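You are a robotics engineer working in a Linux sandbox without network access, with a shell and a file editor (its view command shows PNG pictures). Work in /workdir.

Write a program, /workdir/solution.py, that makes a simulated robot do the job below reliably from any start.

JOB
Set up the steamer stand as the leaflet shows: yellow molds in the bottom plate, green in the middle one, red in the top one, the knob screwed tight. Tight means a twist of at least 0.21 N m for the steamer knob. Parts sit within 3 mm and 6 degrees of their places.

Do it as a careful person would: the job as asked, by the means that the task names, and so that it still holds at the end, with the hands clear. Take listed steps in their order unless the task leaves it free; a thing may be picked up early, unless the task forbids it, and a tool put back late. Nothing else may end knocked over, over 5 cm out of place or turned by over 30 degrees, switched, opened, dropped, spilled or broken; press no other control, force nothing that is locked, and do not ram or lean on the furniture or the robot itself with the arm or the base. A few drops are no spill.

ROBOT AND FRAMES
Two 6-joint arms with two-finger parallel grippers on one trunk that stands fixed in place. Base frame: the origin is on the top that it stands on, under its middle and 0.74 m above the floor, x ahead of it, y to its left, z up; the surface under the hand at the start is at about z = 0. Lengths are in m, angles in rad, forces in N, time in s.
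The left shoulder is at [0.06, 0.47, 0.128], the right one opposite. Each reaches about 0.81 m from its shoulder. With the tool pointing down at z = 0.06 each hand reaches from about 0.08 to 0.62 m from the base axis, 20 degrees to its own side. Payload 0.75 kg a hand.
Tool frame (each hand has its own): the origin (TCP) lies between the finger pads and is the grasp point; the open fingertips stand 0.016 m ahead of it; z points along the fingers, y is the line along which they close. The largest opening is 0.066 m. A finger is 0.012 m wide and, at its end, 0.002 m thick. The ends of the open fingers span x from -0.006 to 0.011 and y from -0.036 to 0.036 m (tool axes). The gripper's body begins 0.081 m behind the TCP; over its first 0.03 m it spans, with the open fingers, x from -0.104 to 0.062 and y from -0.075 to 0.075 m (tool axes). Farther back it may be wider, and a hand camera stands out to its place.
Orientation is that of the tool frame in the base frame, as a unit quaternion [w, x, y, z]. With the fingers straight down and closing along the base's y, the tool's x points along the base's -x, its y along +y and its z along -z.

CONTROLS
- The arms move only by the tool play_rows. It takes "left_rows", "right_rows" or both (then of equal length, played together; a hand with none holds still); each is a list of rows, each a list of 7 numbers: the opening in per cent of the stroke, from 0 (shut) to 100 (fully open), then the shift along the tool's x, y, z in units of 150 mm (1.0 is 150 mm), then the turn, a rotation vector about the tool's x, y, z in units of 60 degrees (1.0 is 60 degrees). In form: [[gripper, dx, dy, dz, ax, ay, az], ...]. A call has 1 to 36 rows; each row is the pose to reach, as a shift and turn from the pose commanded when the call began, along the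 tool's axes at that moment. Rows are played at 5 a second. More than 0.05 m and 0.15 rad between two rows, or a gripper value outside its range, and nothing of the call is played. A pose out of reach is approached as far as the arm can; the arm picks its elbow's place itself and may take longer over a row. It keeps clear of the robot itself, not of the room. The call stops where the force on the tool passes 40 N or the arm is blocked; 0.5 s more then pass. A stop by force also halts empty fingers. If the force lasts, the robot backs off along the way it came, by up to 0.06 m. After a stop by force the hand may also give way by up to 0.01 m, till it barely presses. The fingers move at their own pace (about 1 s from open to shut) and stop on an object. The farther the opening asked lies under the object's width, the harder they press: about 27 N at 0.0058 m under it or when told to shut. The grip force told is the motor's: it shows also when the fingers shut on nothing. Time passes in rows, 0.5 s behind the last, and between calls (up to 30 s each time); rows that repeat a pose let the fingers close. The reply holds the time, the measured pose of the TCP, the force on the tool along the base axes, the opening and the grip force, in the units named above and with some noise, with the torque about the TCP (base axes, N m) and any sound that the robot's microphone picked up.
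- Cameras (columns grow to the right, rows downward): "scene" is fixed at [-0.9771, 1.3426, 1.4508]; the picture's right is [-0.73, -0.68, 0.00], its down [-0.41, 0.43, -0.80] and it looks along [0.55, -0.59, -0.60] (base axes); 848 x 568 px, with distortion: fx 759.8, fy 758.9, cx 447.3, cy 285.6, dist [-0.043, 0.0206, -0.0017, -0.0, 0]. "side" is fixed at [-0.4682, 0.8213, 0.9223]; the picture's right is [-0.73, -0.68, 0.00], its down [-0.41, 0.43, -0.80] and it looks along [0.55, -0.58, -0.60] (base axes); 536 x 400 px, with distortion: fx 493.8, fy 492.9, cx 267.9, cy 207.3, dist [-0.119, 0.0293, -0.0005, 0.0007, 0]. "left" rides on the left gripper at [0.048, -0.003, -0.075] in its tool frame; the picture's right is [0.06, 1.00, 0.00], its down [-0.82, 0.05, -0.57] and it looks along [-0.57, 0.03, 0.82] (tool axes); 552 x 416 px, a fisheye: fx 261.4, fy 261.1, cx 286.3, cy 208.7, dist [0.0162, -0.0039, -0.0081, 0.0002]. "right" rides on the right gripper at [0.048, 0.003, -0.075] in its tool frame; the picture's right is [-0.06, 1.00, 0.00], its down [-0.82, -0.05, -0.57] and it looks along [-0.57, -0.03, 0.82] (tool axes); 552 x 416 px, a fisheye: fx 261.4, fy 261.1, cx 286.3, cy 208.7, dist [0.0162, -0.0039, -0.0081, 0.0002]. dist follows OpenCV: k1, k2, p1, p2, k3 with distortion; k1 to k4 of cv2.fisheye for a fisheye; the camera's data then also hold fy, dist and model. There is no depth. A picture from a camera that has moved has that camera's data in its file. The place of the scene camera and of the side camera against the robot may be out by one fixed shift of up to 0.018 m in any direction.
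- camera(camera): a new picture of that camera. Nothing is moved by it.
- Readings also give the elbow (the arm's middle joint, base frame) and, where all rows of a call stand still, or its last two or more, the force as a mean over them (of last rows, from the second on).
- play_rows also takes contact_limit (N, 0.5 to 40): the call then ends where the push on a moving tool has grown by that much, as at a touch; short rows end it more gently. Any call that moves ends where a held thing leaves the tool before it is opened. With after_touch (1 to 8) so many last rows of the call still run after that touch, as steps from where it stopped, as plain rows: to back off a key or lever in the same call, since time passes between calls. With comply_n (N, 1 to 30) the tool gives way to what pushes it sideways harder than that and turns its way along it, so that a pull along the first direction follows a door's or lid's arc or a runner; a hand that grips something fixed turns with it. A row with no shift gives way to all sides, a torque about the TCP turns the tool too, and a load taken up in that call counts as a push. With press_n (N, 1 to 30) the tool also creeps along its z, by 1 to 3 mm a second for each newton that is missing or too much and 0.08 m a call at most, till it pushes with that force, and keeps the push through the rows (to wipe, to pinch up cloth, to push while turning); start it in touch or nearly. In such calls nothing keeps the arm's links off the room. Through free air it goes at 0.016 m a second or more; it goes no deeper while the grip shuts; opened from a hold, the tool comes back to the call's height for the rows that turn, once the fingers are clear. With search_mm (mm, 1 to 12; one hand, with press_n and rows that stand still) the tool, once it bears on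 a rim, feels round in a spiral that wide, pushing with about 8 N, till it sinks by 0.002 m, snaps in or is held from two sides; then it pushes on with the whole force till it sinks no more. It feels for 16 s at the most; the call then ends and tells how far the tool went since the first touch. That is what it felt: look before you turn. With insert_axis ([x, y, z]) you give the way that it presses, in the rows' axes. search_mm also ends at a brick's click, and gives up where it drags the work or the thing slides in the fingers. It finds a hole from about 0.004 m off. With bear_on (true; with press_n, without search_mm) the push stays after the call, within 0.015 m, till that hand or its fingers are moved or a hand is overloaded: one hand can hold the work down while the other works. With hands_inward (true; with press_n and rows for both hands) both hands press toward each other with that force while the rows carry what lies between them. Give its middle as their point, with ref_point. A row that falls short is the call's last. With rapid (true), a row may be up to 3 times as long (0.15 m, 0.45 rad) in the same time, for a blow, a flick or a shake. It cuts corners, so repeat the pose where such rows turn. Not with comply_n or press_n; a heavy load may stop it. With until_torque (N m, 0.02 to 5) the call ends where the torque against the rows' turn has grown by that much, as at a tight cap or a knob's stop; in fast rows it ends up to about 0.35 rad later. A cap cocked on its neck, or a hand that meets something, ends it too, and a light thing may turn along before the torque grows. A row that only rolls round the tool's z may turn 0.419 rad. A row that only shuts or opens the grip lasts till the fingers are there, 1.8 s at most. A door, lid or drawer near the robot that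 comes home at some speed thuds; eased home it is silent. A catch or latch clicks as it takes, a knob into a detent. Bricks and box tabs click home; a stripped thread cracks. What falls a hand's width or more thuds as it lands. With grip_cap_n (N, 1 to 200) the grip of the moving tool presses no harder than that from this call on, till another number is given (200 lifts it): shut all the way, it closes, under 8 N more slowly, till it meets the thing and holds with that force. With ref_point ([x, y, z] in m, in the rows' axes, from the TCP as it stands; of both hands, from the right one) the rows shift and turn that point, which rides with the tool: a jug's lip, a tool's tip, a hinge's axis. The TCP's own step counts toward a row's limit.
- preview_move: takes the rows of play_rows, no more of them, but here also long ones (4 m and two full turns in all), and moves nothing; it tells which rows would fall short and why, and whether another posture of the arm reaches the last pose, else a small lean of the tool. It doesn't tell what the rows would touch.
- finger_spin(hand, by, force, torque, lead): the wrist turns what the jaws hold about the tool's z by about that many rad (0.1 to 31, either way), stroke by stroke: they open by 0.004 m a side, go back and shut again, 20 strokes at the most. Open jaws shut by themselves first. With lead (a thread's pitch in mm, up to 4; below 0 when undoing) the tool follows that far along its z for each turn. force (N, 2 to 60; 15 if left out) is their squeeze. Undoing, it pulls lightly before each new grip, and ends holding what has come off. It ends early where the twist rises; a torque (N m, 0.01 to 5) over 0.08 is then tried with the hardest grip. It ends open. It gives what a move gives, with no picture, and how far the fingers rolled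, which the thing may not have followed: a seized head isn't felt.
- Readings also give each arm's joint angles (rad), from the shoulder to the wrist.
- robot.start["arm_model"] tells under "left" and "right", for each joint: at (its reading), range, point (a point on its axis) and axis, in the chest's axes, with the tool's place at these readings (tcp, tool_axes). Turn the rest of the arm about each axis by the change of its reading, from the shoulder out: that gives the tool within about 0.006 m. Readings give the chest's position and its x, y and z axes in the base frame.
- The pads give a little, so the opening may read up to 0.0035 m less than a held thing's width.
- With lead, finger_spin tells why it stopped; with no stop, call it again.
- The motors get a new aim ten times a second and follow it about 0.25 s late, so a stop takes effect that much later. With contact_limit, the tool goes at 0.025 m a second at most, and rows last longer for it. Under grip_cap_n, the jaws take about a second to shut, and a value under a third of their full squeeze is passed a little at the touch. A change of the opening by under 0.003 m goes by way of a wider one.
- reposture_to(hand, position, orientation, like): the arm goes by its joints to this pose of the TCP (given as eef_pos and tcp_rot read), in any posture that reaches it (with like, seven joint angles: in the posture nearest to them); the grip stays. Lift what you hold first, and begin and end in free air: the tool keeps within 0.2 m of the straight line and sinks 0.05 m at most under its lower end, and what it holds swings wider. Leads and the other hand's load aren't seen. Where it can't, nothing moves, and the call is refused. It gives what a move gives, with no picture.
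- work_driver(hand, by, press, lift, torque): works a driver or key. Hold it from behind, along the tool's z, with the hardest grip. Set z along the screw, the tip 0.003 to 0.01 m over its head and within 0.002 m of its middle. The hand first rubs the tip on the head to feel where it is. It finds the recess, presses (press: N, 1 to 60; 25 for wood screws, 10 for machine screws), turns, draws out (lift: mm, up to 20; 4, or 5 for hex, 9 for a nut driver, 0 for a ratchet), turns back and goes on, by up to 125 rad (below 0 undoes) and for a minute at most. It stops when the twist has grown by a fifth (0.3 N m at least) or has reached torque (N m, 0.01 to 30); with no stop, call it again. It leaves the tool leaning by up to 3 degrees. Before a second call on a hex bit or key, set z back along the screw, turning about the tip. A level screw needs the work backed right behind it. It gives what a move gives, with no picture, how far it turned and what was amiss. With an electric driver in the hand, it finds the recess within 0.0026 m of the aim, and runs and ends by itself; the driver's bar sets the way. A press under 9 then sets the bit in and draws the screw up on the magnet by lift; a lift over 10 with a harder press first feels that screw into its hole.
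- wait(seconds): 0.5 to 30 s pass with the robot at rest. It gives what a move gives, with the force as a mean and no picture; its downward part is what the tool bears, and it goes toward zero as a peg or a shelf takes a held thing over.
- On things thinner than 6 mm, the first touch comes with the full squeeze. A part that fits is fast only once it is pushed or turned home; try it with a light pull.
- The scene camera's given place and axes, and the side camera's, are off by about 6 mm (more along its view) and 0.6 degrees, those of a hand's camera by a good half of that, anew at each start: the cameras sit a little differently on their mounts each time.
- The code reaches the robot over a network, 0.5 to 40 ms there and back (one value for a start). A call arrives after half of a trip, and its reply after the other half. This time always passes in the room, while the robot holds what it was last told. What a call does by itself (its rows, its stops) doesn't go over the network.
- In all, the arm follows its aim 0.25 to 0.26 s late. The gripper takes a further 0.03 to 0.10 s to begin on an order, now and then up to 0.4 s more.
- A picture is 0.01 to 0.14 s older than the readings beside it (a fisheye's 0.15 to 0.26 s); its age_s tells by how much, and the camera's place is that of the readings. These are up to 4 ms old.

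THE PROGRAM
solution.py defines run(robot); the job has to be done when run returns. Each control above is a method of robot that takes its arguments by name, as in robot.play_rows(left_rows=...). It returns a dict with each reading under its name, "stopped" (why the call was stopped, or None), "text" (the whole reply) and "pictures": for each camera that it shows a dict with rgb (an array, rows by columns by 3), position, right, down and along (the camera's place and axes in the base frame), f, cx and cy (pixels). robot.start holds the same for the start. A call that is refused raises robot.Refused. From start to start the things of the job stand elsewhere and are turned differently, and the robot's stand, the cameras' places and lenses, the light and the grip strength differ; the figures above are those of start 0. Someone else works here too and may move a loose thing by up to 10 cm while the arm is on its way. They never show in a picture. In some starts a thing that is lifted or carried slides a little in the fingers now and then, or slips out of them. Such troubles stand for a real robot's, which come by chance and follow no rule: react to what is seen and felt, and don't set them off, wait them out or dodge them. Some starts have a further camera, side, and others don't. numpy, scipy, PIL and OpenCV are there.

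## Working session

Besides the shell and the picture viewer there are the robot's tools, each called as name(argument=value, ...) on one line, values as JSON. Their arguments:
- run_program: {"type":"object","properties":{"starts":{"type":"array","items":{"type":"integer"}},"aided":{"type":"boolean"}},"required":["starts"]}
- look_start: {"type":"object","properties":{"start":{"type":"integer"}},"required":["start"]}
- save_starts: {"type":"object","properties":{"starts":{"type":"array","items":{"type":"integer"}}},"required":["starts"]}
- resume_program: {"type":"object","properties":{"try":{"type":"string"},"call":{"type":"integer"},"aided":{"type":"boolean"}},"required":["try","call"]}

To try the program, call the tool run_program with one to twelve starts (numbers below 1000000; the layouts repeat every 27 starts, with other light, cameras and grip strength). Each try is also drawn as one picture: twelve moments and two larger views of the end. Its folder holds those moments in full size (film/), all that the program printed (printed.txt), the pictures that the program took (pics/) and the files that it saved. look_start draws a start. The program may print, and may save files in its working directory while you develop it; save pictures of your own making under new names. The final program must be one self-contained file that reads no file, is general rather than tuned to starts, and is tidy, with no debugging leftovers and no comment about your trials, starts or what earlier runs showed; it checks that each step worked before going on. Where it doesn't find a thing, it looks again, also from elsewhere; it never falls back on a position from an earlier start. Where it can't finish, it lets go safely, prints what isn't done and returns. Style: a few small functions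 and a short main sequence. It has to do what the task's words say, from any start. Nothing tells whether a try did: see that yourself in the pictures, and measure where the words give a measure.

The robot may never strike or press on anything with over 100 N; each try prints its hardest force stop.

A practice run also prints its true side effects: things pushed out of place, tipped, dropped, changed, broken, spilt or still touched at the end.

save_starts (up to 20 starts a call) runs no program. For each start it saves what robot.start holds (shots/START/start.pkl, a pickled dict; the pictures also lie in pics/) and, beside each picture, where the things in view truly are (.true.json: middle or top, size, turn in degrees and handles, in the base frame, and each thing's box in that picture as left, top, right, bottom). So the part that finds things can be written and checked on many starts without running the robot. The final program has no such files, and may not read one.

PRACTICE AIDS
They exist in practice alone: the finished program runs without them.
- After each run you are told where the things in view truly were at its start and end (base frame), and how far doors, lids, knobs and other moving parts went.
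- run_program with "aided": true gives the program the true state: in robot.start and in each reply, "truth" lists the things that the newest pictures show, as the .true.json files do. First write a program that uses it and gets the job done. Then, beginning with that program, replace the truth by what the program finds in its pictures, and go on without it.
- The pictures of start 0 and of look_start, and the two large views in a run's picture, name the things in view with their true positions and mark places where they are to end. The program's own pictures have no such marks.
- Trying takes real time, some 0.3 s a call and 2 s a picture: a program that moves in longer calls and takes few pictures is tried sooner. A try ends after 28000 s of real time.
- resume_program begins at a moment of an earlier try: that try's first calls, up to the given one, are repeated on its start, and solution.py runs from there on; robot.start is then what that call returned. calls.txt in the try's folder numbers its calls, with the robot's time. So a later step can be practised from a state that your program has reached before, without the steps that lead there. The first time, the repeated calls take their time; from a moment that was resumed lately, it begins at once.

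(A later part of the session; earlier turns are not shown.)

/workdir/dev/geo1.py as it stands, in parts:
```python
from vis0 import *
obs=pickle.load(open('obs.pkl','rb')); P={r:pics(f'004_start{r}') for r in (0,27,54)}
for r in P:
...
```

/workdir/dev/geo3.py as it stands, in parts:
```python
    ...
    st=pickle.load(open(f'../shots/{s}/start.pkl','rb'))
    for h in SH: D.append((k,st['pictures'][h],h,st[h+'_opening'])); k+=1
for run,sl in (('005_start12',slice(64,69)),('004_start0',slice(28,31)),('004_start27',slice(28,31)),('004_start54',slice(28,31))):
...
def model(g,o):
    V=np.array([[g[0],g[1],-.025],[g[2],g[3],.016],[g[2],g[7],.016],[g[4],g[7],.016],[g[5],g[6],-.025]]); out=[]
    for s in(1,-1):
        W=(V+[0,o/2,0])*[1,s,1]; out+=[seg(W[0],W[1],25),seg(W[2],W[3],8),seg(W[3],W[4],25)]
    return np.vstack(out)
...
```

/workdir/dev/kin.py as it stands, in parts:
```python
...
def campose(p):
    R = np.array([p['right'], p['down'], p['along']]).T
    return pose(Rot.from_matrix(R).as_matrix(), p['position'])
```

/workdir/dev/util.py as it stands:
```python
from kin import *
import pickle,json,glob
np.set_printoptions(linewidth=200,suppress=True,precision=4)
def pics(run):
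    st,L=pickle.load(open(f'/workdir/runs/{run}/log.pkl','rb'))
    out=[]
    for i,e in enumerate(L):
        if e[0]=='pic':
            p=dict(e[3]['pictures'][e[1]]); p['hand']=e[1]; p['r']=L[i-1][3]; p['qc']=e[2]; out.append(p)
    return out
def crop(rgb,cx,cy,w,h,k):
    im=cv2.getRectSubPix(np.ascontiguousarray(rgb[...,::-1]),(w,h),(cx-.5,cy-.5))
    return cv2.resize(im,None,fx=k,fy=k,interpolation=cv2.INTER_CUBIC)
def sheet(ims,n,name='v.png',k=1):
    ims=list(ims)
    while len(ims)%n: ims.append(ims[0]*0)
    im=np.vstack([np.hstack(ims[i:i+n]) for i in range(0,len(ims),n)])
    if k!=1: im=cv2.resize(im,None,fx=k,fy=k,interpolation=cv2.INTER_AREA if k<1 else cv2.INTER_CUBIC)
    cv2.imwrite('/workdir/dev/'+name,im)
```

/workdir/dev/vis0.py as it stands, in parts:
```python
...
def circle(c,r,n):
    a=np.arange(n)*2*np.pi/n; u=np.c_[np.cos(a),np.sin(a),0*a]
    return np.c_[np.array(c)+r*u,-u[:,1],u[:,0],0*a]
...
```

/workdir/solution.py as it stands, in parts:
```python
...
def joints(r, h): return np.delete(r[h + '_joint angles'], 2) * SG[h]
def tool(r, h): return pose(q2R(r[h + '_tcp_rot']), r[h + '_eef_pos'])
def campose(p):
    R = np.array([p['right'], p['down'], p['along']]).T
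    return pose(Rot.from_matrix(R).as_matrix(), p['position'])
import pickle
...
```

```bash
mkdir -p /workdir/src; cd /workdir/src; cat > a_geometry.py <<'E'
"""Assemble the steamer stand: plate, three molds, three times over, then the knob."""
from itertools import product

import cv2
import numpy as np
from scipy.spatial.transform import Rotation

DEG = np.pi / 180
inv, norm = np.linalg.inv, np.linalg.norm


class Trouble(Exception):
    """A step did not come out as it should."""


# ---------------------------------------------------------------- poses (4 x 4 matrices)

def pose(shift=(0, 0, 0), turn=(0, 0, 0)):
    """Pose(s) from a shift and a rotation vector."""
    shift, turn = np.broadcast_arrays(np.asarray(shift, float), np.asarray(turn, float))
    T = np.zeros(shift.shape[:-1] + (4, 4))
    T[..., :3, :3] = Rotation.from_rotvec(np.array(turn)).as_matrix()
    T[..., :3, 3], T[..., 3, 3] = shift, 1
    return T


def about_z(angle):
    return pose(turn=np.multiply.outer(angle, (0, 0, 1)))


def about_y(angle):
    return pose(turn=np.multiply.outer(angle, (0, 1, 0)))


def up(height):
    return pose((0, 0, height))


def place(T):
    return T[..., :3, 3]


def turn_of(T):
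    return Rotation.from_matrix(T[..., :3, :3]).as_rotvec()


def heading(T):
    """How far T is turned about the vertical, by its y axis."""
    return np.arctan2(-T[0, 1], T[1, 1])


def tilt(T):
    return np.arccos(np.clip(T[2, 2], -1, 1))


def upright(T):
    """T with its z axis made vertical by the least turn."""
    axis = np.cross(T[:3, 2], (0, 0, 1))
    return pose(place(T), axis * tilt(T) / max(norm(axis), 1e-9)) @ pose(turn=turn_of(T))


def apply(T, points):
    return points @ np.swapaxes(T[..., :3, :3], -1, -2) + T[..., None, :3, 3]


def wrap(angle, period=2 * np.pi):
    return (angle + period / 2) % period - period / 2


def gap(A, B):
    """Level distance between two poses."""
    return norm(A[:2, 3] - B[:2, 3])


def grid(*axes):
    return np.array(list(product(*axes)), float)


E
cat > b_view.py <<'E'
# ---------------------------------------------------------------- pictures

class View:
    """A hand camera's picture with the camera's pose; fits outlines of parts to its edges."""

    def __init__(self, picture, camera):
        self.lens, self.camera = picture, camera
        self.rgb = cv2.GaussianBlur(picture["rgb"].astype(np.float32), (0, 0), 0.7)
        tone = 16 * np.sqrt(self.rgb + 15)
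        self.gx, self.gy = cv2.Scharr(tone, -1, 1, 0) / 32, cv2.Scharr(tone, -1, 0, 1) / 32
        v, u = np.indices(self.rgb.shape[:2])
        self.open = (np.hypot(u - picture["cx"], v - picture["cy"]) < 1.05 * picture["f"]).astype(np.uint8)

    def project(self, points):
        x, y, z = np.moveaxis((points - place(self.camera)) @ self.camera[:3, :3], -1, 0)
        r = np.hypot(x, y) + 1e-12
        angle = np.arctan2(r, z)
        scale = angle * np.polyval([*self.lens["dist"][::-1], 1], angle ** 2) / r
        return np.stack([self.lens["cx"] + self.lens["f"] * scale * x,
                         self.lens["cy"] + self.lens["fy"] * scale * y], -1)

    def point_at(self, pixel, height):
        """Where the line of sight through a pixel meets a height."""
        lens = self.lens
        K = np.array([[lens["f"], 0, lens["cx"]], [0, lens["fy"], lens["cy"]], [0, 0, 1]])
        flat = cv2.fisheye.undistortPoints(np.array([[pixel]], float), K, np.array(lens["dist"], float))
        ray = self.camera[:3, :3] @ np.append(flat, 1)
        return place(self.camera) + ray * (height - self.camera[2, 3]) / min(ray[2], -1e-3)

    def hide(self, corners):
        """Leave out what lies behind a polygon in space."""
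        edge = np.concatenate(np.linspace(corners, np.roll(corners, -1, 0), 12, axis=1))
        pixels = np.rint(self.project(edge)).astype(np.int32)
        cv2.fillPoly(self.open, [pixels], 0)
        cv2.polylines(self.open, [pixels], True, 0, 5)

    @staticmethod
    def sample(image, pixels):
        return np.concatenate([cv2.remap(image, pixels[i:i + 30000].astype(np.float32), None, cv2.INTER_LINEAR)
                               for i in range(0, len(pixels), 30000)])

    def outline(self, model, T):
        return model(place(inv(T) @ self.camera))

    def trace(self, outline, T):
        """Pixels and unit normals of an outline at the pose(s) T."""
        pixels = self.project(apply(T, outline[:, :3]))
        along = self.project(apply(T, outline[:, :3] + 1e-4 * outline[:, 3:])) - pixels
        return pixels, along[..., ::-1] * (1, -1) / norm(along, axis=-1, keepdims=True)

    def match(self, outline, poses, blur):
        """How well an outline follows the picture's edges at each of many poses."""
        field = ((self.gx + 1j * self.gy) ** 2).sum(2)
        field *= self.open / (abs(field) + 20)
        field = cv2.GaussianBlur(np.dstack([field.real, field.imag]), (0, 0), blur)
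        pixels, n = self.trace(outline, poses)
        found = self.sample(field, pixels)
        return (found[..., 0] * (n[..., 0] ** 2 - n[..., 1] ** 2) + found[..., 1] * 2 * n.prod(-1)).mean(1)

    def best(self, model, poses, blur=1.5):
        return poses[self.match(self.outline(model, poses[len(poses) // 2]), poses, blur).argmax()]

    def edges(self, pixels, normals, reach):
        """Signed distance along each normal to the likeliest edge, and whether there is one."""
        steps = np.arange(-reach - 1, reach + 1.01, 0.5)
        line = pixels[:, None] + steps[:, None] * normals[:, None]
        gx, gy = self.sample(self.gx, line), self.sample(self.gy, line)
        nx, ny = normals[:, None, :1], normals[:, None, 1:]
        across = cv2.GaussianBlur(norm(gx * nx + gy * ny, axis=2), (5, 1), 1)
        along = norm(gx * ny - gy * nx, axis=2)[:, 1:-1]
        before, here, after = across[:, :-2], across[:, 1:-1], across[:, 2:]
        peak = (here >= before) & (here > after) & (here > 2 * along) & (here > 2.5)
        pick = np.arange(len(here)), (peak * np.sqrt(here) * np.exp(-(steps[1:-1] / reach) ** 2)).argmax(1)
        fine = 0.25 * (before - after) / np.minimum(before - 2 * here + after, -1e-6)
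        return (steps[1:-1] + fine)[pick], peak.any(1)

    def fit(self, model, T, shift=0.01, turn=0.1, reaches=(6, 4, 3, 2, 2)):
        """Refine a pose that is known to about shift and turn (own axes). Also gives the share of
        the outline in sight that lies on edges."""
        prior = 1 / np.r_[np.broadcast_to(shift, 3), np.broadcast_to(turn, 3)] ** 2
        x, nudges = np.zeros(6), 1e-6 * np.eye(6)
        for reach in reaches:
            now = T @ pose(x[:3], x[3:])
            outline = self.outline(model, now)
            pixels, normals = self.trace(outline, now)
            seen = self.sample(self.open, pixels[None])[0] > 0
            miss, found = self.edges(pixels, normals, reach)
            moved = self.project(apply(T @ pose(*np.hsplit(x + nudges, 2)), outline[:, :3]))
            J = ((moved - pixels) * normals).sum(2).T / 1e-6
            for scale in reach * np.array([1, 0.5, 0.25, 0.25, 0.25]):
                weight = (seen & found) / (1 + (miss / scale) ** 2) / (reach / 2) ** 2
                step = np.linalg.solve((J.T * weight) @ J + np.diag(prior), J.T @ (weight * miss) - prior * x)
                x, miss = x + step, miss - J @ step
        support = (seen & found & (abs(miss) < 0.8)).sum() / max(seen.sum(), 0.5 * len(seen))
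        return T @ pose(x[:3], x[3:]), support


E
cat > c_models.py <<'E'
# ---------------------------------------------------------------- outlines
# An outline is an array of points and directions along a part's edges, as seen from the eye.

FINGER = np.array([[16.8, 19.5, -25], [8.5, 2.2, 16], [8.5, 0, 16], [-1.3, 0, 16], [-16.1, 4.1, -25],
                   [-32, 8, -70], [30, 8, -85], [42, 45, -60], [33, 30, -42], [19, 24, -36]]) / 1000


def ring(radius, z, count, centre=(0, 0)):
    a = np.arange(count) * 2 * np.pi / count
    c, s = np.cos(a), np.sin(a)
    return np.c_[centre[0] + radius * c, centre[1] + radius * s, np.full(count, z), -s, c, 0 * a]


def line(start, end, count):
    way = np.subtract(end, start)
    return np.c_[start + np.linspace(0.1, 0.9, count)[:, None] * way, np.tile(way / norm(way), (count, 1))]


def flanks(radius, low, high, eye, count):
    """The two sides of a cylinder."""
    toward, half = np.arctan2(eye[1], eye[0]), np.arccos(min(1, radius / norm(eye[:2])))
    sides = [radius * np.array([np.cos(a), np.sin(a)]) for a in (toward - half, toward + half)]
    return np.vstack([line((*side, low), (*side, high), count) for side in sides])


def facing(circle, eye):
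    """Which points of a ring lie on the side toward the eye."""
    return (np.cross(circle[:, 3:], (0, 0, 1)) * (eye - circle[:, :3])).sum(1) > 0


def crossing(outline, eye, z):
    """Distance from the axis at which each point's line of sight passes the height z."""
    way = eye - outline[:, :3]
    return norm(outline[:, :2] + way[:, :2] * ((z - outline[:, 2]) / way[:, 2])[:, None], axis=1)


def finger_corners(opening):
    return [(FINGER + (0, opening / 2, 0)) * (1, side, 1) for side in (1, -1)]


def finger_outline(opening):
    return np.vstack([line(c[i], c[i + 1], count) for c in finger_corners(opening)
                      for i, count in ((0, 25), (2, 8), (3, 25))])


def plate_outline(eye):
    """Origin in the middle of the upper face, x toward one of the large holes."""
    parts = [ring(0.066, 0, 90)]
    for way in about_z(np.array([0, 120, 240]) * DEG)[:, :2, 0]:
        parts += [ring(0.0191, 0, 36, 0.04 * way)] + [ring(0.0025, 0, 8, -r * way) for r in (0.028, 0.042, 0.056)]
    face = np.vstack(parts)
    past_hub = np.min([crossing(face, eye, z) for z in np.linspace(0, 0.042, 12)], 0) > 0.01
    return np.vstack([face[past_hub], ring(0.0041, 0.042, 20)])


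E
cd ../dev; cat > lib.py <<'E'
import glob,pickle,json,os
for _f in sorted(glob.glob('/workdir/src/[a-y]_*.py')): exec(compile(open(_f).read(),_f,'exec'))
from util import pics,crop,sheet,campose,tool as read_tool,joints as read_joints
np.set_printoptions(linewidth=200,suppress=True,precision=4)
MOUNT0={'left':pose((.048,-.0029,-.0749),(-.4898,-.462,1.4593)),'right':pose((.048,.0029,-.0749),(-.4687,-.4984,1.5749))}
def calib(p,h,o=.066):
    v=View(p,MOUNT0[h]); m=lambda eye:finger_outline(o)
    T=v.best(m,pose(grid(range(-7,8),range(-7,8),range(-14,15,2))/1000))
    T,s=v.fit(m,T,.005,.004,(4,3,2,2)); return inv(T)@MOUNT0[h],s
def mkview(p,h,mount,o=.066):
    t=campose(p)@inv(MOUNT0[h]); v=View(p,t@mount); v.tool=t
    for c in finger_corners(o): v.hide(apply(t,c))
    return v
def canvas(v,k=2,g=.8,mask=False):
    im=(255*(v.lens['rgb'][...,::-1]/255.)**g).astype(np.uint8)
    if mask: im[...,0][v.open==0]=150
    return cv2.resize(im,None,fx=k,fy=k,interpolation=cv2.INTER_CUBIC)
def draw(im,v,model,T,col=(255,0,255)):
    k=im.shape[1]/v.rgb.shape[1]
    for u in v.project(apply(T,v.outline(model,T)[:,:3])): cv2.circle(im,tuple(np.rint(((u+.5)*k-.5)*16).astype(int).tolist()),14,col,-1,cv2.LINE_AA,4)
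    return im
def cut(im,v,P,w,h=None):
    k=im.shape[1]/v.rgb.shape[1]; return cv2.getRectSubPix(im,(w,h or w),tuple((v.project(np.array(P))*k).round().tolist()))
def fmt(T): return f'{(place(T)*1000).round(1)} t{(T[:2,2]/DEG).round(1)} h{heading(T)/DEG:.1f}'
def runviews(run):
    st=pickle.load(open(f'/workdir/runs/{run}/log.pkl','rb'))[0]
    M={h:calib(st['pictures'][h],h)[0] for h in MOUNT0}
    return [mkview(p,p['hand'],M[p['hand']],p['r'][p['hand']+'_opening']) for p in pics(run)]
E
cat > t1.py <<'E'
from lib import *
V=runviews('005_start12'); R=[]
for v in V[:64]:
    T=v.best(plate_outline,pose((.469,.319,.013))@pose(*np.hsplit(grid(np.arange(-8,9,2)/1000,np.arange(-8,9,2)/1000,[0],[0],[0],np.arange(0,120,4)*DEG),2)))
    T,s=v.fit(plate_outline,T); R.append(np.r_[place(T)*1000,T[:2,2]/DEG,s])
R=np.array(R);print(R.mean(0),R.std(0),np.ptp(R,axis=0))
sheet([draw(canvas(v,1.5,mask=True),v,plate_outline,T),canvas(V[68],1.5,mask=True)],2)
E
python3 t1.py
```

```text
[469.7542 317.0086  13.3242  -0.1575   1.4177   0.8785] [0.3351 0.3725 0.2642 0.1488 0.092  0.0703] [2.1695 2.7412 1.4361 0.7159 0.5108 0.2689]
```

View /workdir/dev/v.png

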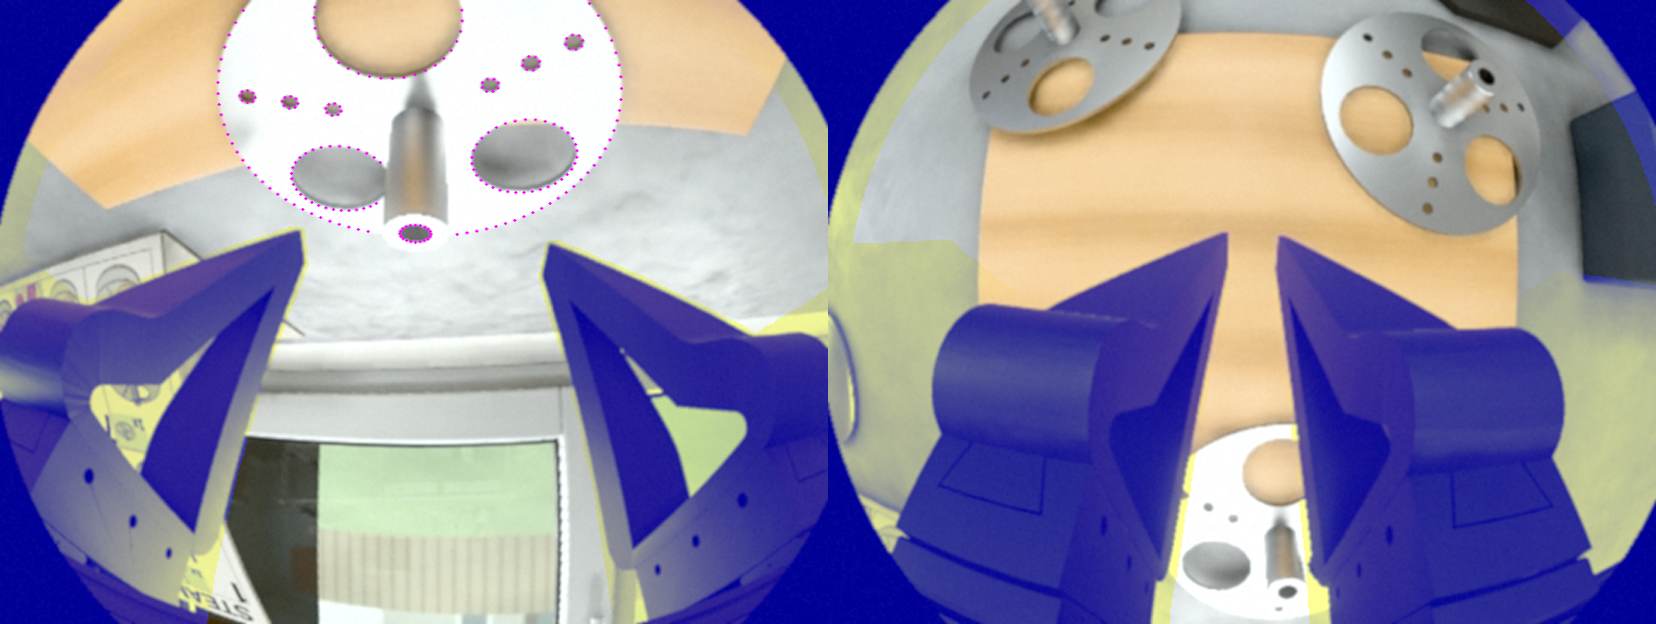

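```bash
cd /workdir/dev; cat > geo4.py <<'E'
from lib import *
V={r:runviews(f'004_start{r}') for r in (0,27,54)}
def refine(mk,g,obs,its=(4,3,2,2,1.5,1.5,1.5),**kw):
    g=np.array(g,float); n=len(g)
    for w in its:
        H=np.eye(n)*1.; b=np.zeros(n); S=[]
        for i,(v,T) in enumerate(obs):
            T,s=v.fit(mk(g,g),T,reaches=(w,w),**kw); obs[i]=(v,T); S.append(s)
            eye=place(inv(T)@v.camera); px,nn=v.trace(mk(g,g)(eye),T); d,ok=v.edges(px,nn,w); ok&=v.sample(v.open,px[None])[0]>0
            f=lambda x:((v.project(apply(T@pose(x[:3],x[3:6]),mk(g+x[6:],g)(eye)[:,:3]))-px)*nn).sum(1)
            J=np.array([f(e)/1e-6 for e in np.eye(6+n)*1e-6]).T; ww=ok/(1+(d/(w/3))**2)
            A=(J.T*ww)@J; u=J.T@(ww*d); A[:6,:6]+=np.diag([1e4]*3+[1e3]*3); K=A[6:,:6]@inv(A[:6,:6]); H+=A[6:,6:]-K@A[:6,6:]; b+=u[6:]-K@u[:6]
        g=g+np.linalg.solve(H,b)
    print(g.round(2),np.round(S,2)); return g
def foot(g,g0):
    g=g/1000
    def m(eye):
        d=ring(.058,0,72); near=facing(d,eye); c=ring(.009,0,24); cn=facing(c,eye); t=ring(.003,0,16); tn=facing(t,eye)
        return np.vstack([ring(.058,g[0],72)[~near],ring(.058,g[1],72)[near],flanks(g[2],.008,.03,eye,6),ring(g[2],g[3],24)[cn],ring(g[2],g[4],24)[cn],flanks(g[5],.03,.16,eye,30),flanks(g[6],.165,.179,eye,8),ring(g[7],.181,16)[~tn],ring(.0035,g[8],16)[tn]])
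    return m
g=[3,3,9,30,6,3.5,3.5,2.5,163]
obs=[]
for r in V:
    for v in V[r][25:29]:
        m=foot(np.array(g),0); T=v.best(m,pose((.223,.068,0))@pose(*np.hsplit(grid(*[np.arange(-12,13,2)/1000]*2,[0],*[np.arange(-3,3.1,.75)*DEG]*2,[0]),2)))
        obs.append((v,T))
g=refine(foot,g,obs)
for v,T in obs: print(fmt(T))
ims=[cut(draw(canvas(v,2),v,foot(g,g),T),v,place(T@up(.07)),400,560) for v,T in (obs[1],obs[6],obs[11],obs[9])]
def mold(g,g0):
    g=g/1000
    def m(eye):
        lo=ring(.021,-.013,48); return np.vstack([ring(.021,0,48),ring(g[0],0,48),ring(g[2],g[1],48)[facing(lo,eye)]])
    return m
obs=[];g=np.array([19.5,-13,21])
for r in (27,54):
    for v in V[r][1:14]:
        for c in [(.245,-.101),(.302,-.241),(.378,-.18),(.239,-.167),(.372,-.247),(.233,-.234),(.309,-.174)]:
            T=pose((*c,.037))
            if norm(place(T)-place(v.camera))<.18 and v.sample(v.open,v.project(apply(T,ring(.03,0,12)[:,:3]))[None]).all():
                obs.append((v,v.best(mold(g,g),T@pose(grid(*[np.arange(-8,9,1)/1000]*2,[0])))))
g=refine(mold,g,obs,its=(2,2,1.5,1.5,1.5),turn=.02); print(np.array([T[2,3]*1000 for v,T in obs]).round(1))
o=sorted(obs,key=lambda o:(place(o[0].camera)-place(o[1]))[2]/norm(place(o[0].camera)-place(o[1])))
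def prof(eye): return np.vstack([mold(g,g)(eye),ring(.018,-.014,30),ring(.012,-.027,30)])
ims2=[cut(draw(canvas(v,4),v,prof,T),v,place(T@up(-.01)),400) for v,T in (o[0],o[2],o[5],o[-3])]
def knob(g,g0):
    g=g/1000
    def m(eye):
        return np.vstack([ring(.0155,-.003,40),ring(.0155,-.014,40),ring(.008,-.035,20),ring(.013,0,20)])
    return m
ims3=[]
for v in (V[27][6],V[27][7],V[27][8],V[27][2]):
    T=v.best(knob(g,g),pose((.296,-.311,.045))@pose(grid(*[np.arange(-8,9,.5)/1000]*2,[0])),1); ims3.append(cut(draw(canvas(v,5,.5),v,knob(g,g),T),v,place(T@up(-.01)),400))
cv2.imwrite('v.png',np.vstack([np.hstack(i) for i in (ims,ims2,ims3)]))
E
python3 geo4.py
```

```text
[  4.07   5.17   9.49  29.28   4.87   3.97   3.75   2.68 160.32] [0.53 0.62 0.62 0.56 0.65 0.62 0.74 0.77 0.6  0.62 0.73 0.7 ]
[222.7  67.4   0.2] t[ 0.8 -0.2] h-0.0
[220.7  65.7   0.4] t[ 1.7 -0.4] h-0.0
[223.   67.7   2.8] t[1.9 0.9] h-0.0
[233.4  65.    5.1] t[0.8 1.1] h-0.0
[222.6  69.5   4.7] t[0.9 0.8] h0.0
[220.5  67.1   2.3] t[1.5 1.5] h0.0
[223.1  67.9   2.6] t[2.  0.9] h-0.0
[235.5  64.7   2.9] t[0.3 1. ] h0.0
[221.5  69.8   2.4] t[1.  0.6] h-0.0
[219.9  66.2   2. ] t[1.8 1.7] h0.0
[223.3  68.5   2.6] t[2.2 0.8] h-0.0
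[232.9  66.    3.9] t[0.8 1. ] h0.0
[ 19.11 -12.69  20.68] [0.6  0.88 0.63 0.83 0.84 0.59 0.97 0.74 0.81 0.7  0.87 0.92 0.97 0.54 0.88 0.45 0.7  0.83 0.73 0.82 0.7  0.81 0.86 0.62 1.   0.61 0.68 0.91 0.77 0.52 0.72 0.58 0.5  0.5  0.59 0.8  0.56 0.91 0.47]
[36.8 42.7 35.6 42.8 41.6 35.5 41.3 39.1 43.5 40.6 41.3 38.8 44.2 37.5 42.7 38.5 41.4 44.8 43.7 43.7 36.9 42.3 42.3 41.1 41.5 36.9 41.  39.1 36.5 36.1 38.3 41.6 30.3 37.8 41.2 44.4 30.6 43.9 38.7]
```

View /workdir/dev/v.png

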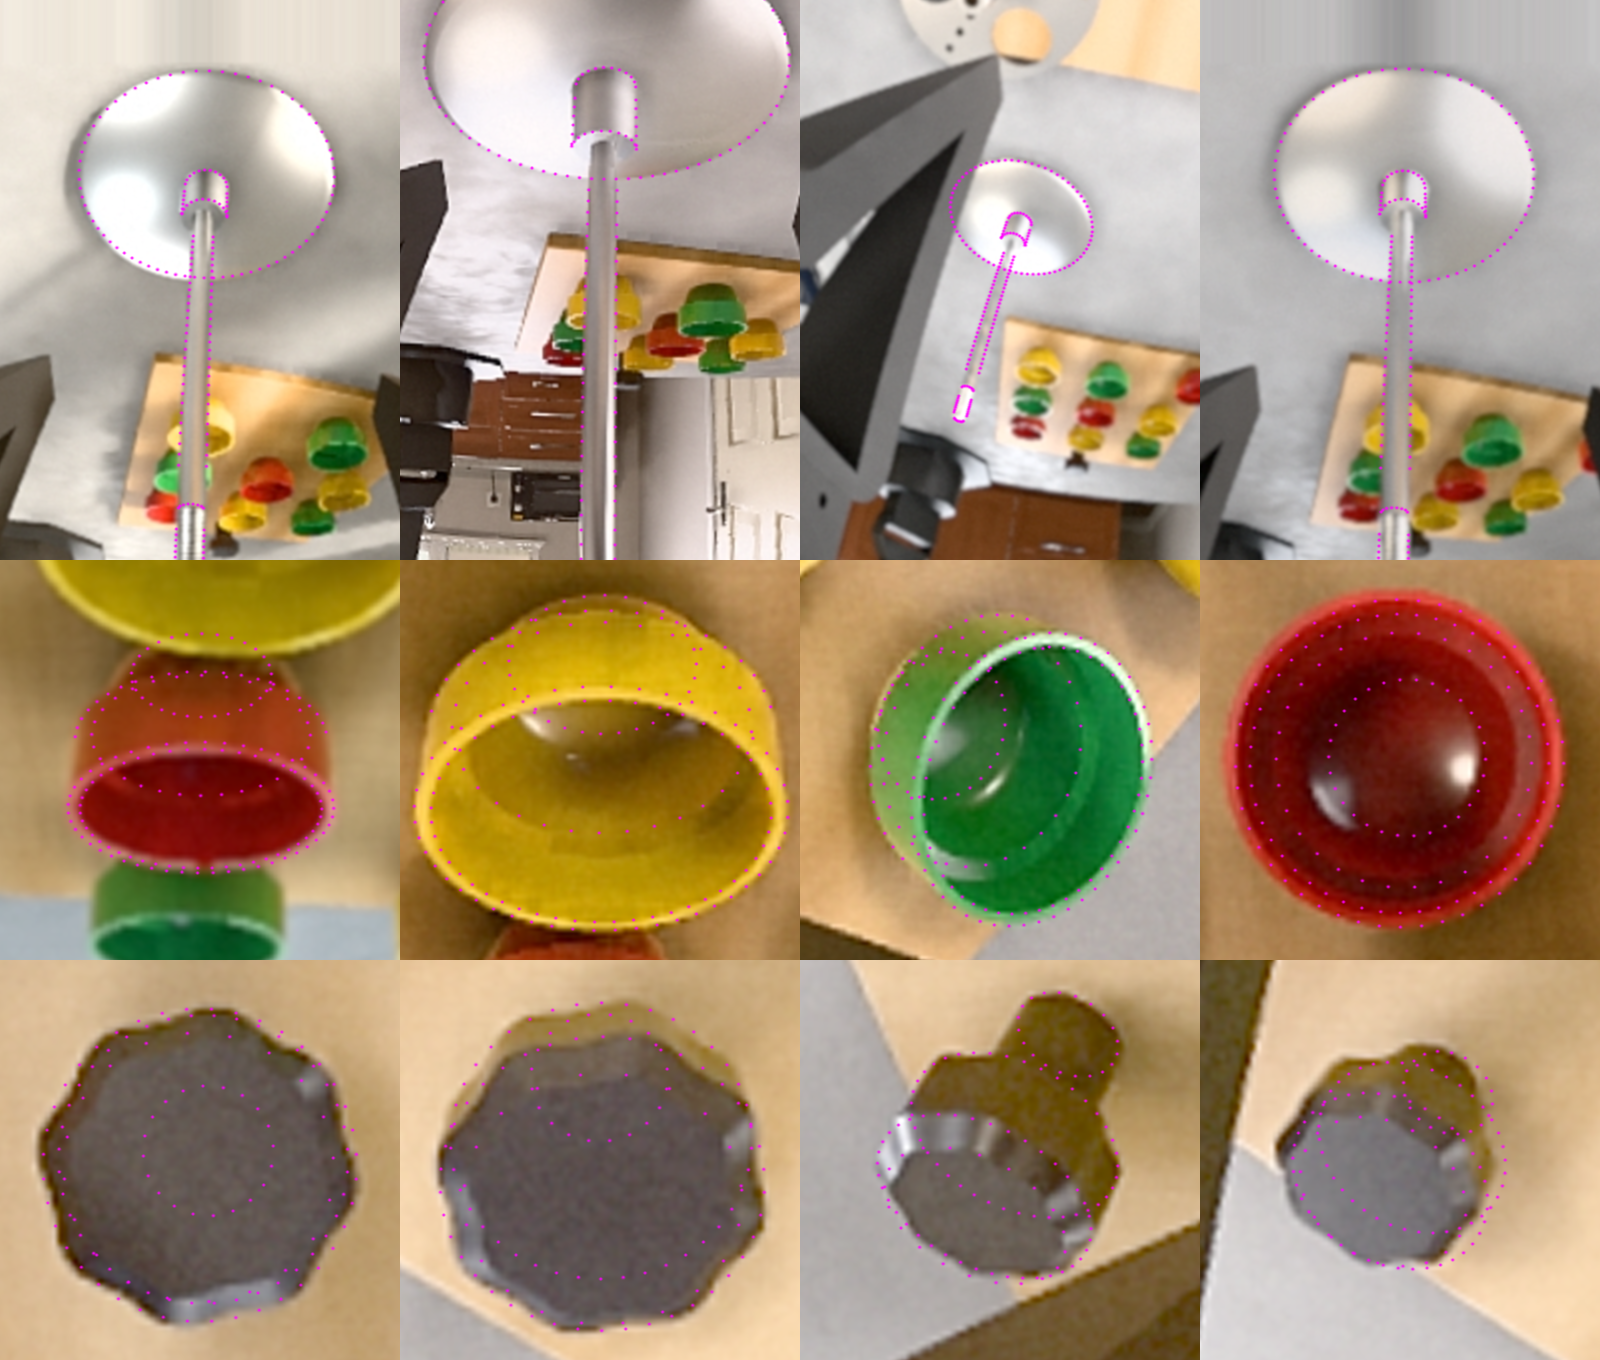

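```bash
cd /workdir/dev; cat > col.py <<'E'
from lib import *
def balanced(rgb):
    hsv=cv2.cvtColor(rgb/255,cv2.COLOR_RGB2HSV); grey=(hsv[...,1]<.3)&(hsv[...,2]>.25)&(hsv[...,2]<.97)
    w=np.median(rgb[grey]/rgb[grey].mean(1,keepdims=True),0); return rgb/w,w
ims=[];sc=[]
for s in (1,4,5,7,9,10,11,14,15,24,26,32):
    st=pickle.load(open(f'../shots/{s}/start.pkl','rb')); p=st['pictures']['right']
    rgb=cv2.GaussianBlur(p['rgb'].astype(np.float32),(0,0),.7); b,w=balanced(rgb)
    hsv=cv2.cvtColor((b/255).astype(np.float32),cv2.COLOR_RGB2HSV)[:220,90:470]
    H=np.histogram2d(hsv[...,1][hsv[...,2]>.2],hsv[...,0][hsv[...,2]>.2],(110,90),((0,1),(15,60)))[0]
    H=cv2.resize(np.clip(np.log1p(H)*50,0,255).astype(np.uint8),(180,220))[::-1]; H=cv2.cvtColor(H,cv2.COLOR_GRAY2BGR)
    for a in(30,40,50): H[:,(a-15)*4]=(0,0,160)
    for a in (44,88): H[a]=(0,120,0)
    ims.append(np.hstack([p['rgb'][:220,90:470,::-1],H]))
sheet(ims,3)
E
python3 col.py
```

```text
(no output)
```

View /workdir/dev/v.png

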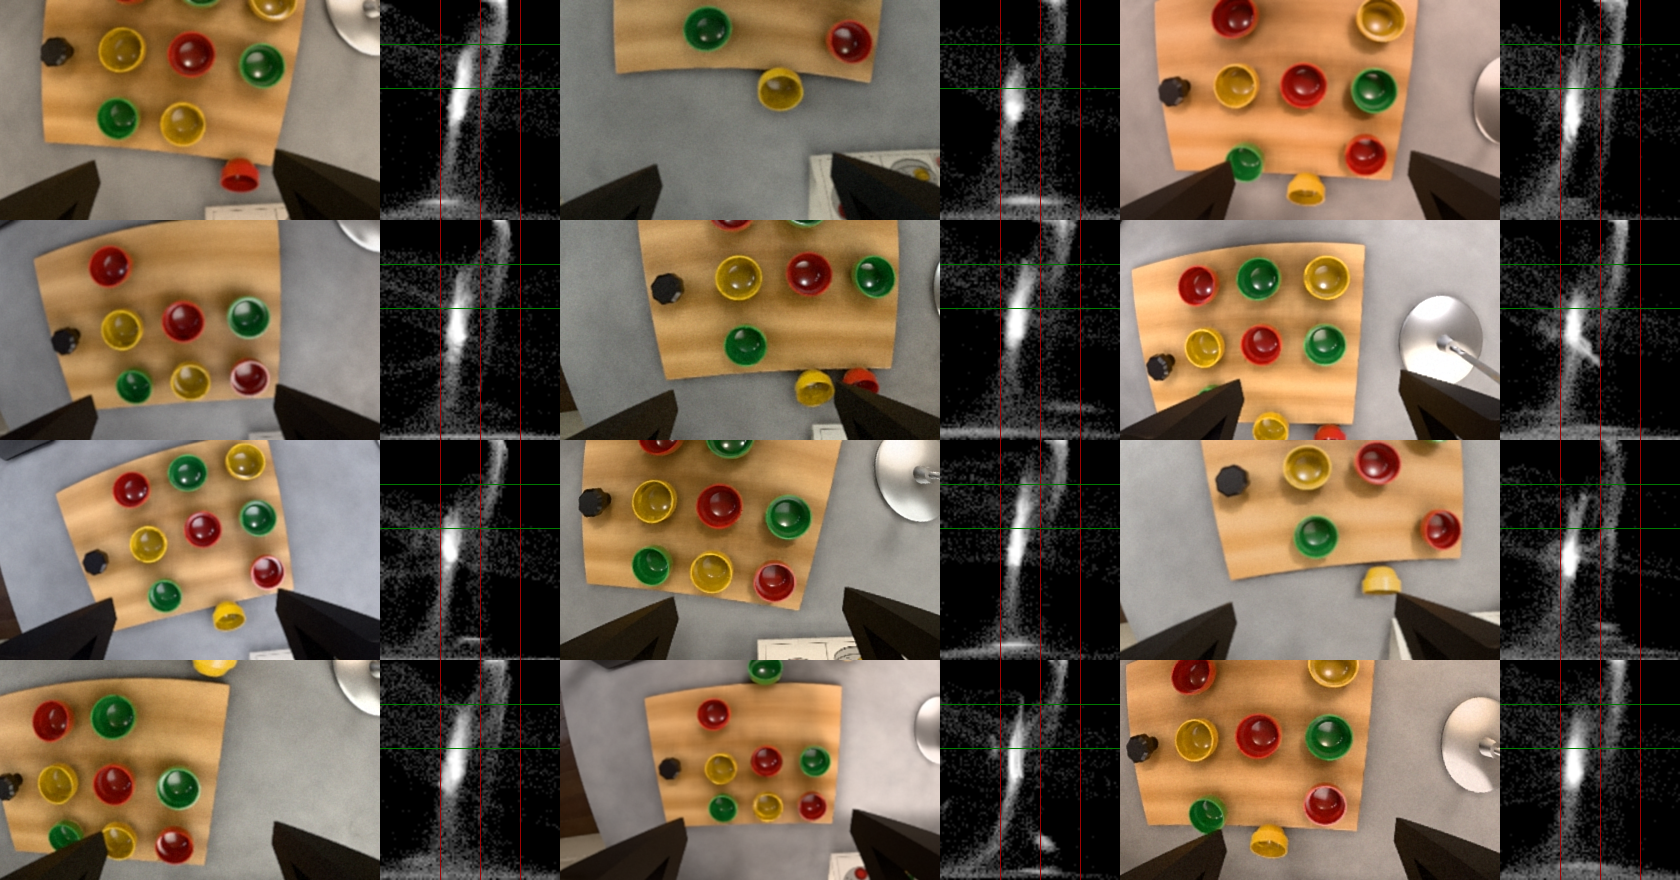

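```bash
cd /workdir/src; cat > d_arm.py <<'E'
# ---------------------------------------------------------------- arms

UPPER_ARM, FOREARM, HAND, ELBOW_BEND = 0.30585, 0.3, 0.19974, 0.196
JOINT_LOW = np.array([-3.0, -1.6, 0.33, -2.0, 0.25, -3.0])
JOINT_HIGH = np.array([3.0, 1.2, 2.95, 2.0, 2.15, 3.0])
SAG = np.array([0, 12, 10, 0, 1, 0]) / 1000            # rad by which the joints rest past their command
FRICTION = np.array([4.5, 8.5, 8.5, 3.5, 3, 5]) / 1000  # rad by which they trail it
STROKE = 0.066
PAD = np.array([0.004, 0, 0.010])                       # middle of the pads, tool axes


def grip_pose(side, lean):
    """Tool pose with the pads at the origin, the camera toward the bearing `side`, and the hand
    leaning away from that side by `lean`."""
    return about_z(np.add(side, np.pi)) @ about_y(np.add(lean, np.pi)) @ pose(-PAD)


def hand_balls(opening):
    """Balls (x, y, z, radius) that fill the hand, tool axes."""
    finger = [(1, 1, 13, 3), (7, 1, 13, 3), (-3, 5, 0, 4), (8, 5, 0, 4), (-5, 8, -12, 6), (8, 8, -12, 6),
              (-8, 12, -26, 8), (9, 12, -26, 8), *product((-14, 3, 20), [17], (-46, -66), [12])]
    fingers = [(np.array(finger) + (0, 500 * opening, 0, 0)) * (1, side, 1, 1) for side in (1, -1)]
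    rail = grid((-14, 14), range(-60, 61, 20), [-97], [16])
    cameras = [*product([46], [0], (-82, -100), [16]), *product((-88, -65, -42), (-10, 10), [-120], [20])]
    return np.vstack([*fingers, rail, cameras, grid([0], [0], (-135, -170, -205), [36])]) / 1000


def clearance(balls, poses, posts):
    """Least distance from balls, at each of the poses, to upright cylinders (x, y, radius, bottom, top)."""
    points = apply(poses, balls[:, :3])[..., None, :]
    aside = norm(points[..., :2] - posts[:, :2], axis=-1) - posts[:, 2]
    above = np.maximum(posts[:, 3] - points[..., 2], points[..., 2] - posts[:, 4])
    distance = np.hypot(aside.clip(0), above.clip(0)) + np.maximum(aside, above).clip(max=0)
    return (distance.min(-1) - balls[:, 3]).min(-1)


def between(start, end, shares, laps=0):
    """Poses on the straight way between two, turning about the vertical with so many extra laps."""
    swing = wrap(heading(end) - heading(start)) + 2 * np.pi * laps
    rest = turn_of(about_z(-swing) @ end @ inv(start))
    shift = place(start) + np.outer(shares, place(end) - place(start))
    return pose(shift) @ about_z(swing * shares) @ pose(turn=np.outer(shares, rest)) @ pose(turn=turn_of(start))


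class Arm:
    """One arm, steered so that the joints' sag and friction are made up for."""

    def __init__(self, robot, name):
        self.robot, self.name = robot, name
        self.shoulder = np.add(robot.start["chest position"], robot.start["arm_model"][name]["point"][1])
        self.read(robot.start)
        self.given_mount = self.mount = inv(self.tool) @ self.given_camera(robot.start["pictures"][name])
        self.command, self.grip, self.sag = self.tool, STROKE, SAG.copy()
        self.adrift = True                              # the commanded pose is known only roughly

    @staticmethod
    def given_camera(picture):
        return pose(picture["position"], turn_of(np.array([picture[k] for k in ("right", "down", "along")]).T))

    def read(self, reply):
        turn = Rotation.from_quat(np.roll(reply[self.name + "_tcp_rot"], -1)).as_rotvec()
        self.tool = pose(reply[self.name + "_eef_pos"], turn)
        self.opening, self.reply = reply[self.name + "_opening"], reply

    def forward(self, q):
        q = q.T
        elbow = pose(self.shoulder) @ about_z(q[0]) @ about_y(q[1] + ELBOW_BEND) @ up(UPPER_ARM)
        wrist = elbow @ about_y(q[2] - ELBOW_BEND) @ up(FOREARM)
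        return wrist @ about_z(q[3]) @ about_y(q[4]) @ about_z(q[5]) @ up(HAND)

    def joints(self, T):
        x, y, z = (place(T @ up(-HAND)) - self.shoulder).T
        span = np.sqrt(x * x + y * y + z * z)
        bend = np.arccos(np.clip((span ** 2 - UPPER_ARM ** 2 - FOREARM ** 2) / (2 * UPPER_ARM * FOREARM), -1, 1))
        raised = np.arccos(z / span) - np.arctan2(FOREARM * np.sin(bend), UPPER_ARM + FOREARM * np.cos(bend))
        W = (inv(about_z(np.arctan2(y, x)) @ about_y(raised + bend)) @ T).T
        return np.array([np.arctan2(y, x), raised - ELBOW_BEND, bend + ELBOW_BEND, np.arctan2(W[2, 1], W[2, 0]),
                         np.arccos(W[2, 2].clip(-1, 1)), np.arctan2(W[1, 2], -W[0, 2])]).T

    def slack(self, T):
        """How far the nearest joint is from its limit at the pose(s)."""
        q = self.joints(T)
        return np.minimum(q - JOINT_LOW, JOINT_HIGH - q).min(-1)

    def play(self, commands, **options):
        for i in range(0, len(commands), 36):
            steps = inv(self.command) @ commands[i:i + 36]
            rows = np.c_[np.full(len(steps), 100 * self.grip / STROKE).clip(0, 100),
                         place(steps) / 0.15, turn_of(steps) / (60 * DEG)]
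            self.read(self.robot.play_rows(**{self.name + "_rows": rows.tolist()}, **options))
            self.command = commands[i:i + 36][-1]
            if self.reply["stopped"]:
                self.command, self.adrift = self.forward(self.joints(self.tool) - self.sag), True
                raise Trouble(f"the {self.name} arm stopped: {self.reply['stopped']}")

    def anchor(self):
        """In free air: command the present pose outright, so that it is known again."""
        turn = np.roll(Rotation.from_rotvec(turn_of(self.command)).as_quat(), 1)
        self.read(self.robot.reposture_to(hand=self.name, position=place(self.command).tolist(),
                                          orientation=turn.tolist()))
        self.adrift, self.sag = False, SAG.copy()

    def follow(self, poses, **options):
        q = self.joints(np.concatenate([[self.tool], poses]))
        way = np.tanh(np.diff(q, axis=0) * len(poses) / 0.002)
        commands = np.vstack([self.joints(self.command), q[1:] - self.sag + FRICTION * way])
        self.play(self.forward(np.vstack([commands[:2].mean(0), commands[1:], commands[-1]])), **options)

    def path(self, start, end, step, laps=0):
        swing = abs(wrap(heading(end) - heading(start)) + 2 * np.pi * laps)
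        count = max(norm(place(end) - place(start)) / step, (swing + norm(end[:3, 2] - start[:3, 2])) / 0.12)
        return between(start, end, np.linspace(0, 1, int(count) + 2)[1:], laps)

    def move(self, goal, step=0.008, **options):
        self.follow(self.path(self.tool, goal, step), **options)

    def settle(self, goal, within=0.001, step=0.008):
        """Move in free air, and correct until the readings agree."""
        for _ in range(5):
            self.move(goal, step)
            self.sag += 0.3 * (self.joints(self.tool) - self.joints(goal)).clip(-0.01, 0.01)
            if norm(place(goal) - place(self.tool)) < within:
                return

    def set_grip(self, opening, **options):
        self.grip = opening
        self.play(np.array([self.command] * 2), **options)

    def picture(self):
        return self.robot.camera(camera=self.name)["pictures"][self.name]

    def look(self):
        view = View(self.picture(), self.tool @ self.mount)
        for corners in finger_corners(self.opening):
            view.hide(apply(self.tool, corners))
        return view

    def calibrate(self):
        """Find where the camera truly sits, from the fingertips in its picture."""
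        view, outline = View(self.picture(), self.given_mount), finger_outline(self.opening)
        rough = view.best(lambda eye: outline, pose(grid(range(-8, 9), range(-8, 9), range(-16, 17, 2)) / 1000))
        fingers, support = view.fit(lambda eye: outline, rough, 0.005, 0.004, (4, 3, 2, 2))
        self.mount = inv(fingers) @ self.given_mount
        return support > 0.7


E
cat >> c_models.py <<'E'
def foot_outline(eye):
    """Origin under the middle of the disc."""
    collar = np.vstack([ring(0.0096, z, 24) for z in (0.005, 0.03)])
    thread, tip = ring(0.0038, 0.161, 16), ring(0.0027, 0.181, 16)
    return np.vstack([ring(0.058, 0.004, 72), flanks(0.0096, 0.005, 0.03, eye, 6), collar[facing(collar, eye)],
                      flanks(0.0039, 0.03, 0.19, eye, 36), thread[facing(thread, eye)], tip[~facing(tip, eye)]])


def lobes(radius, z):
    a = np.linspace(0, 2 * np.pi, 65)[:, None]
    edge = np.c_[(radius + 0.0008 * np.cos(8 * a)) * np.c_[np.cos(a), np.sin(a)], np.full(65, z)]
    way = np.diff(edge, axis=0)
    return np.c_[edge[:-1] + way / 2, way / norm(way, axis=1, keepdims=True)]


def knob_outline(eye):
    """Origin in the middle of the top, x toward one of the eight lobes."""
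    stem = ring(0.008, -0.035, 24)
    stem = np.vstack([stem[facing(stem, eye)], flanks(0.008, -0.035, -0.015, eye, 6)])
    return np.vstack([lobes(0.0152, -0.003), stem[crossing(stem, eye, -0.015) > 0.017]])


E
cd ../dev; cat > exp3.py <<'E'
import pickle
def brief(r,h):
    keep=[l for l in r['text'].split('\n') if not l.startswith(('left','right','chest'))]
    print('  ',keep,r['stopped'],*[r[h+k] for k in('_eef_pos','_force','_moment','_opening','_grip_force')],r[h+'_joint angles'][-1])
def tr(robot,cam='right'):
    r=robot.camera(camera=cam); T=r['truth']
    print('   TRUE',[(t['name'][-4:],t['centre'],t['yaw'],t['tilt']) for t in T if t['name'][-4:] in('foot','knob')]); return T
def run(robot):
    L,R=Arm(robot,'left'),Arm(robot,'right')
    T0={t['name']:np.array(t['centre']) for t in robot.start['truth']}
    for a in (L,R): a.move(up(.03)@a.tool); a.anchor(); print(a.calibrate())
    F=pose((*T0['steamer foot'][:2],0))
    L.move(F@pose((-.02,.13,.2))@grip_pose(100*DEG,-45*DEG),.03)
    K=pose((*T0['steamer knob'][:2],.045))
    R.settle(K@up(.04)@grip_pose(-130*DEG,0),step=.03)
    v=R.look(); K=v.best(knob_outline,K@pose(*np.hsplit(grid(*[np.arange(-8,9,1)/1000]*2,[0],[0],[0],np.arange(0,45,5)*DEG),2))); K,s=v.fit(knob_outline,K,(.005,.005,.002),(.02,.02,.2),(3,2,2)); print(K.round(4),s)
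    h=heading(K)+22.5*DEG; side=-130*DEG+wrap(h+130*DEG,45*DEG)
    R.settle(pose(place(K))@up(-.011)@grip_pose(side,0)); R.set_grip(0); brief(R.reply,'right')
    R.move(up(.2)@R.tool,.02)
    R.settle(F@pose((0,-.04,.225))@grip_pose(-60*DEG,0),step=.02)
    v=R.look(); K=R.tool@inv(grip_pose(22.5*DEG,0))@up(.011); K,s=v.fit(knob_outline,K,.005,.1); held=inv(R.tool)@K; print('held',held.round(4),s)
    F=v.best(foot_outline,F@pose(*np.hsplit(grid(*[np.arange(-12,13,2)/1000]*2,[0],*[np.arange(-3,3.1,.75)*DEG]*2,[0]),2))); F,s=v.fit(foot_outline,F); print(F.round(4),s)
    goal=F@up(.216+.004)@about_z(heading(K)-heading(F))@inv(held)
    R.settle(goal,.0005); tr(robot); tr(robot,'left')
    for k in range(1,5):
        R.move(up(-.003*k)@goal,.002); brief(R.reply,'right'); tr(robot,'left')
    R.set_grip(.045); tr(robot); tr(robot,'left')
    for k in range(7):
        r=robot.finger_spin(hand='right',by=6.28,lead=1.25,torque=.25); brief(r,'right'); tr(robot); tr(robot,'left')
E
cd ..; cat src/[a-d]_*.py dev/exp3.py > solution.py
```

```text
(no output)
```

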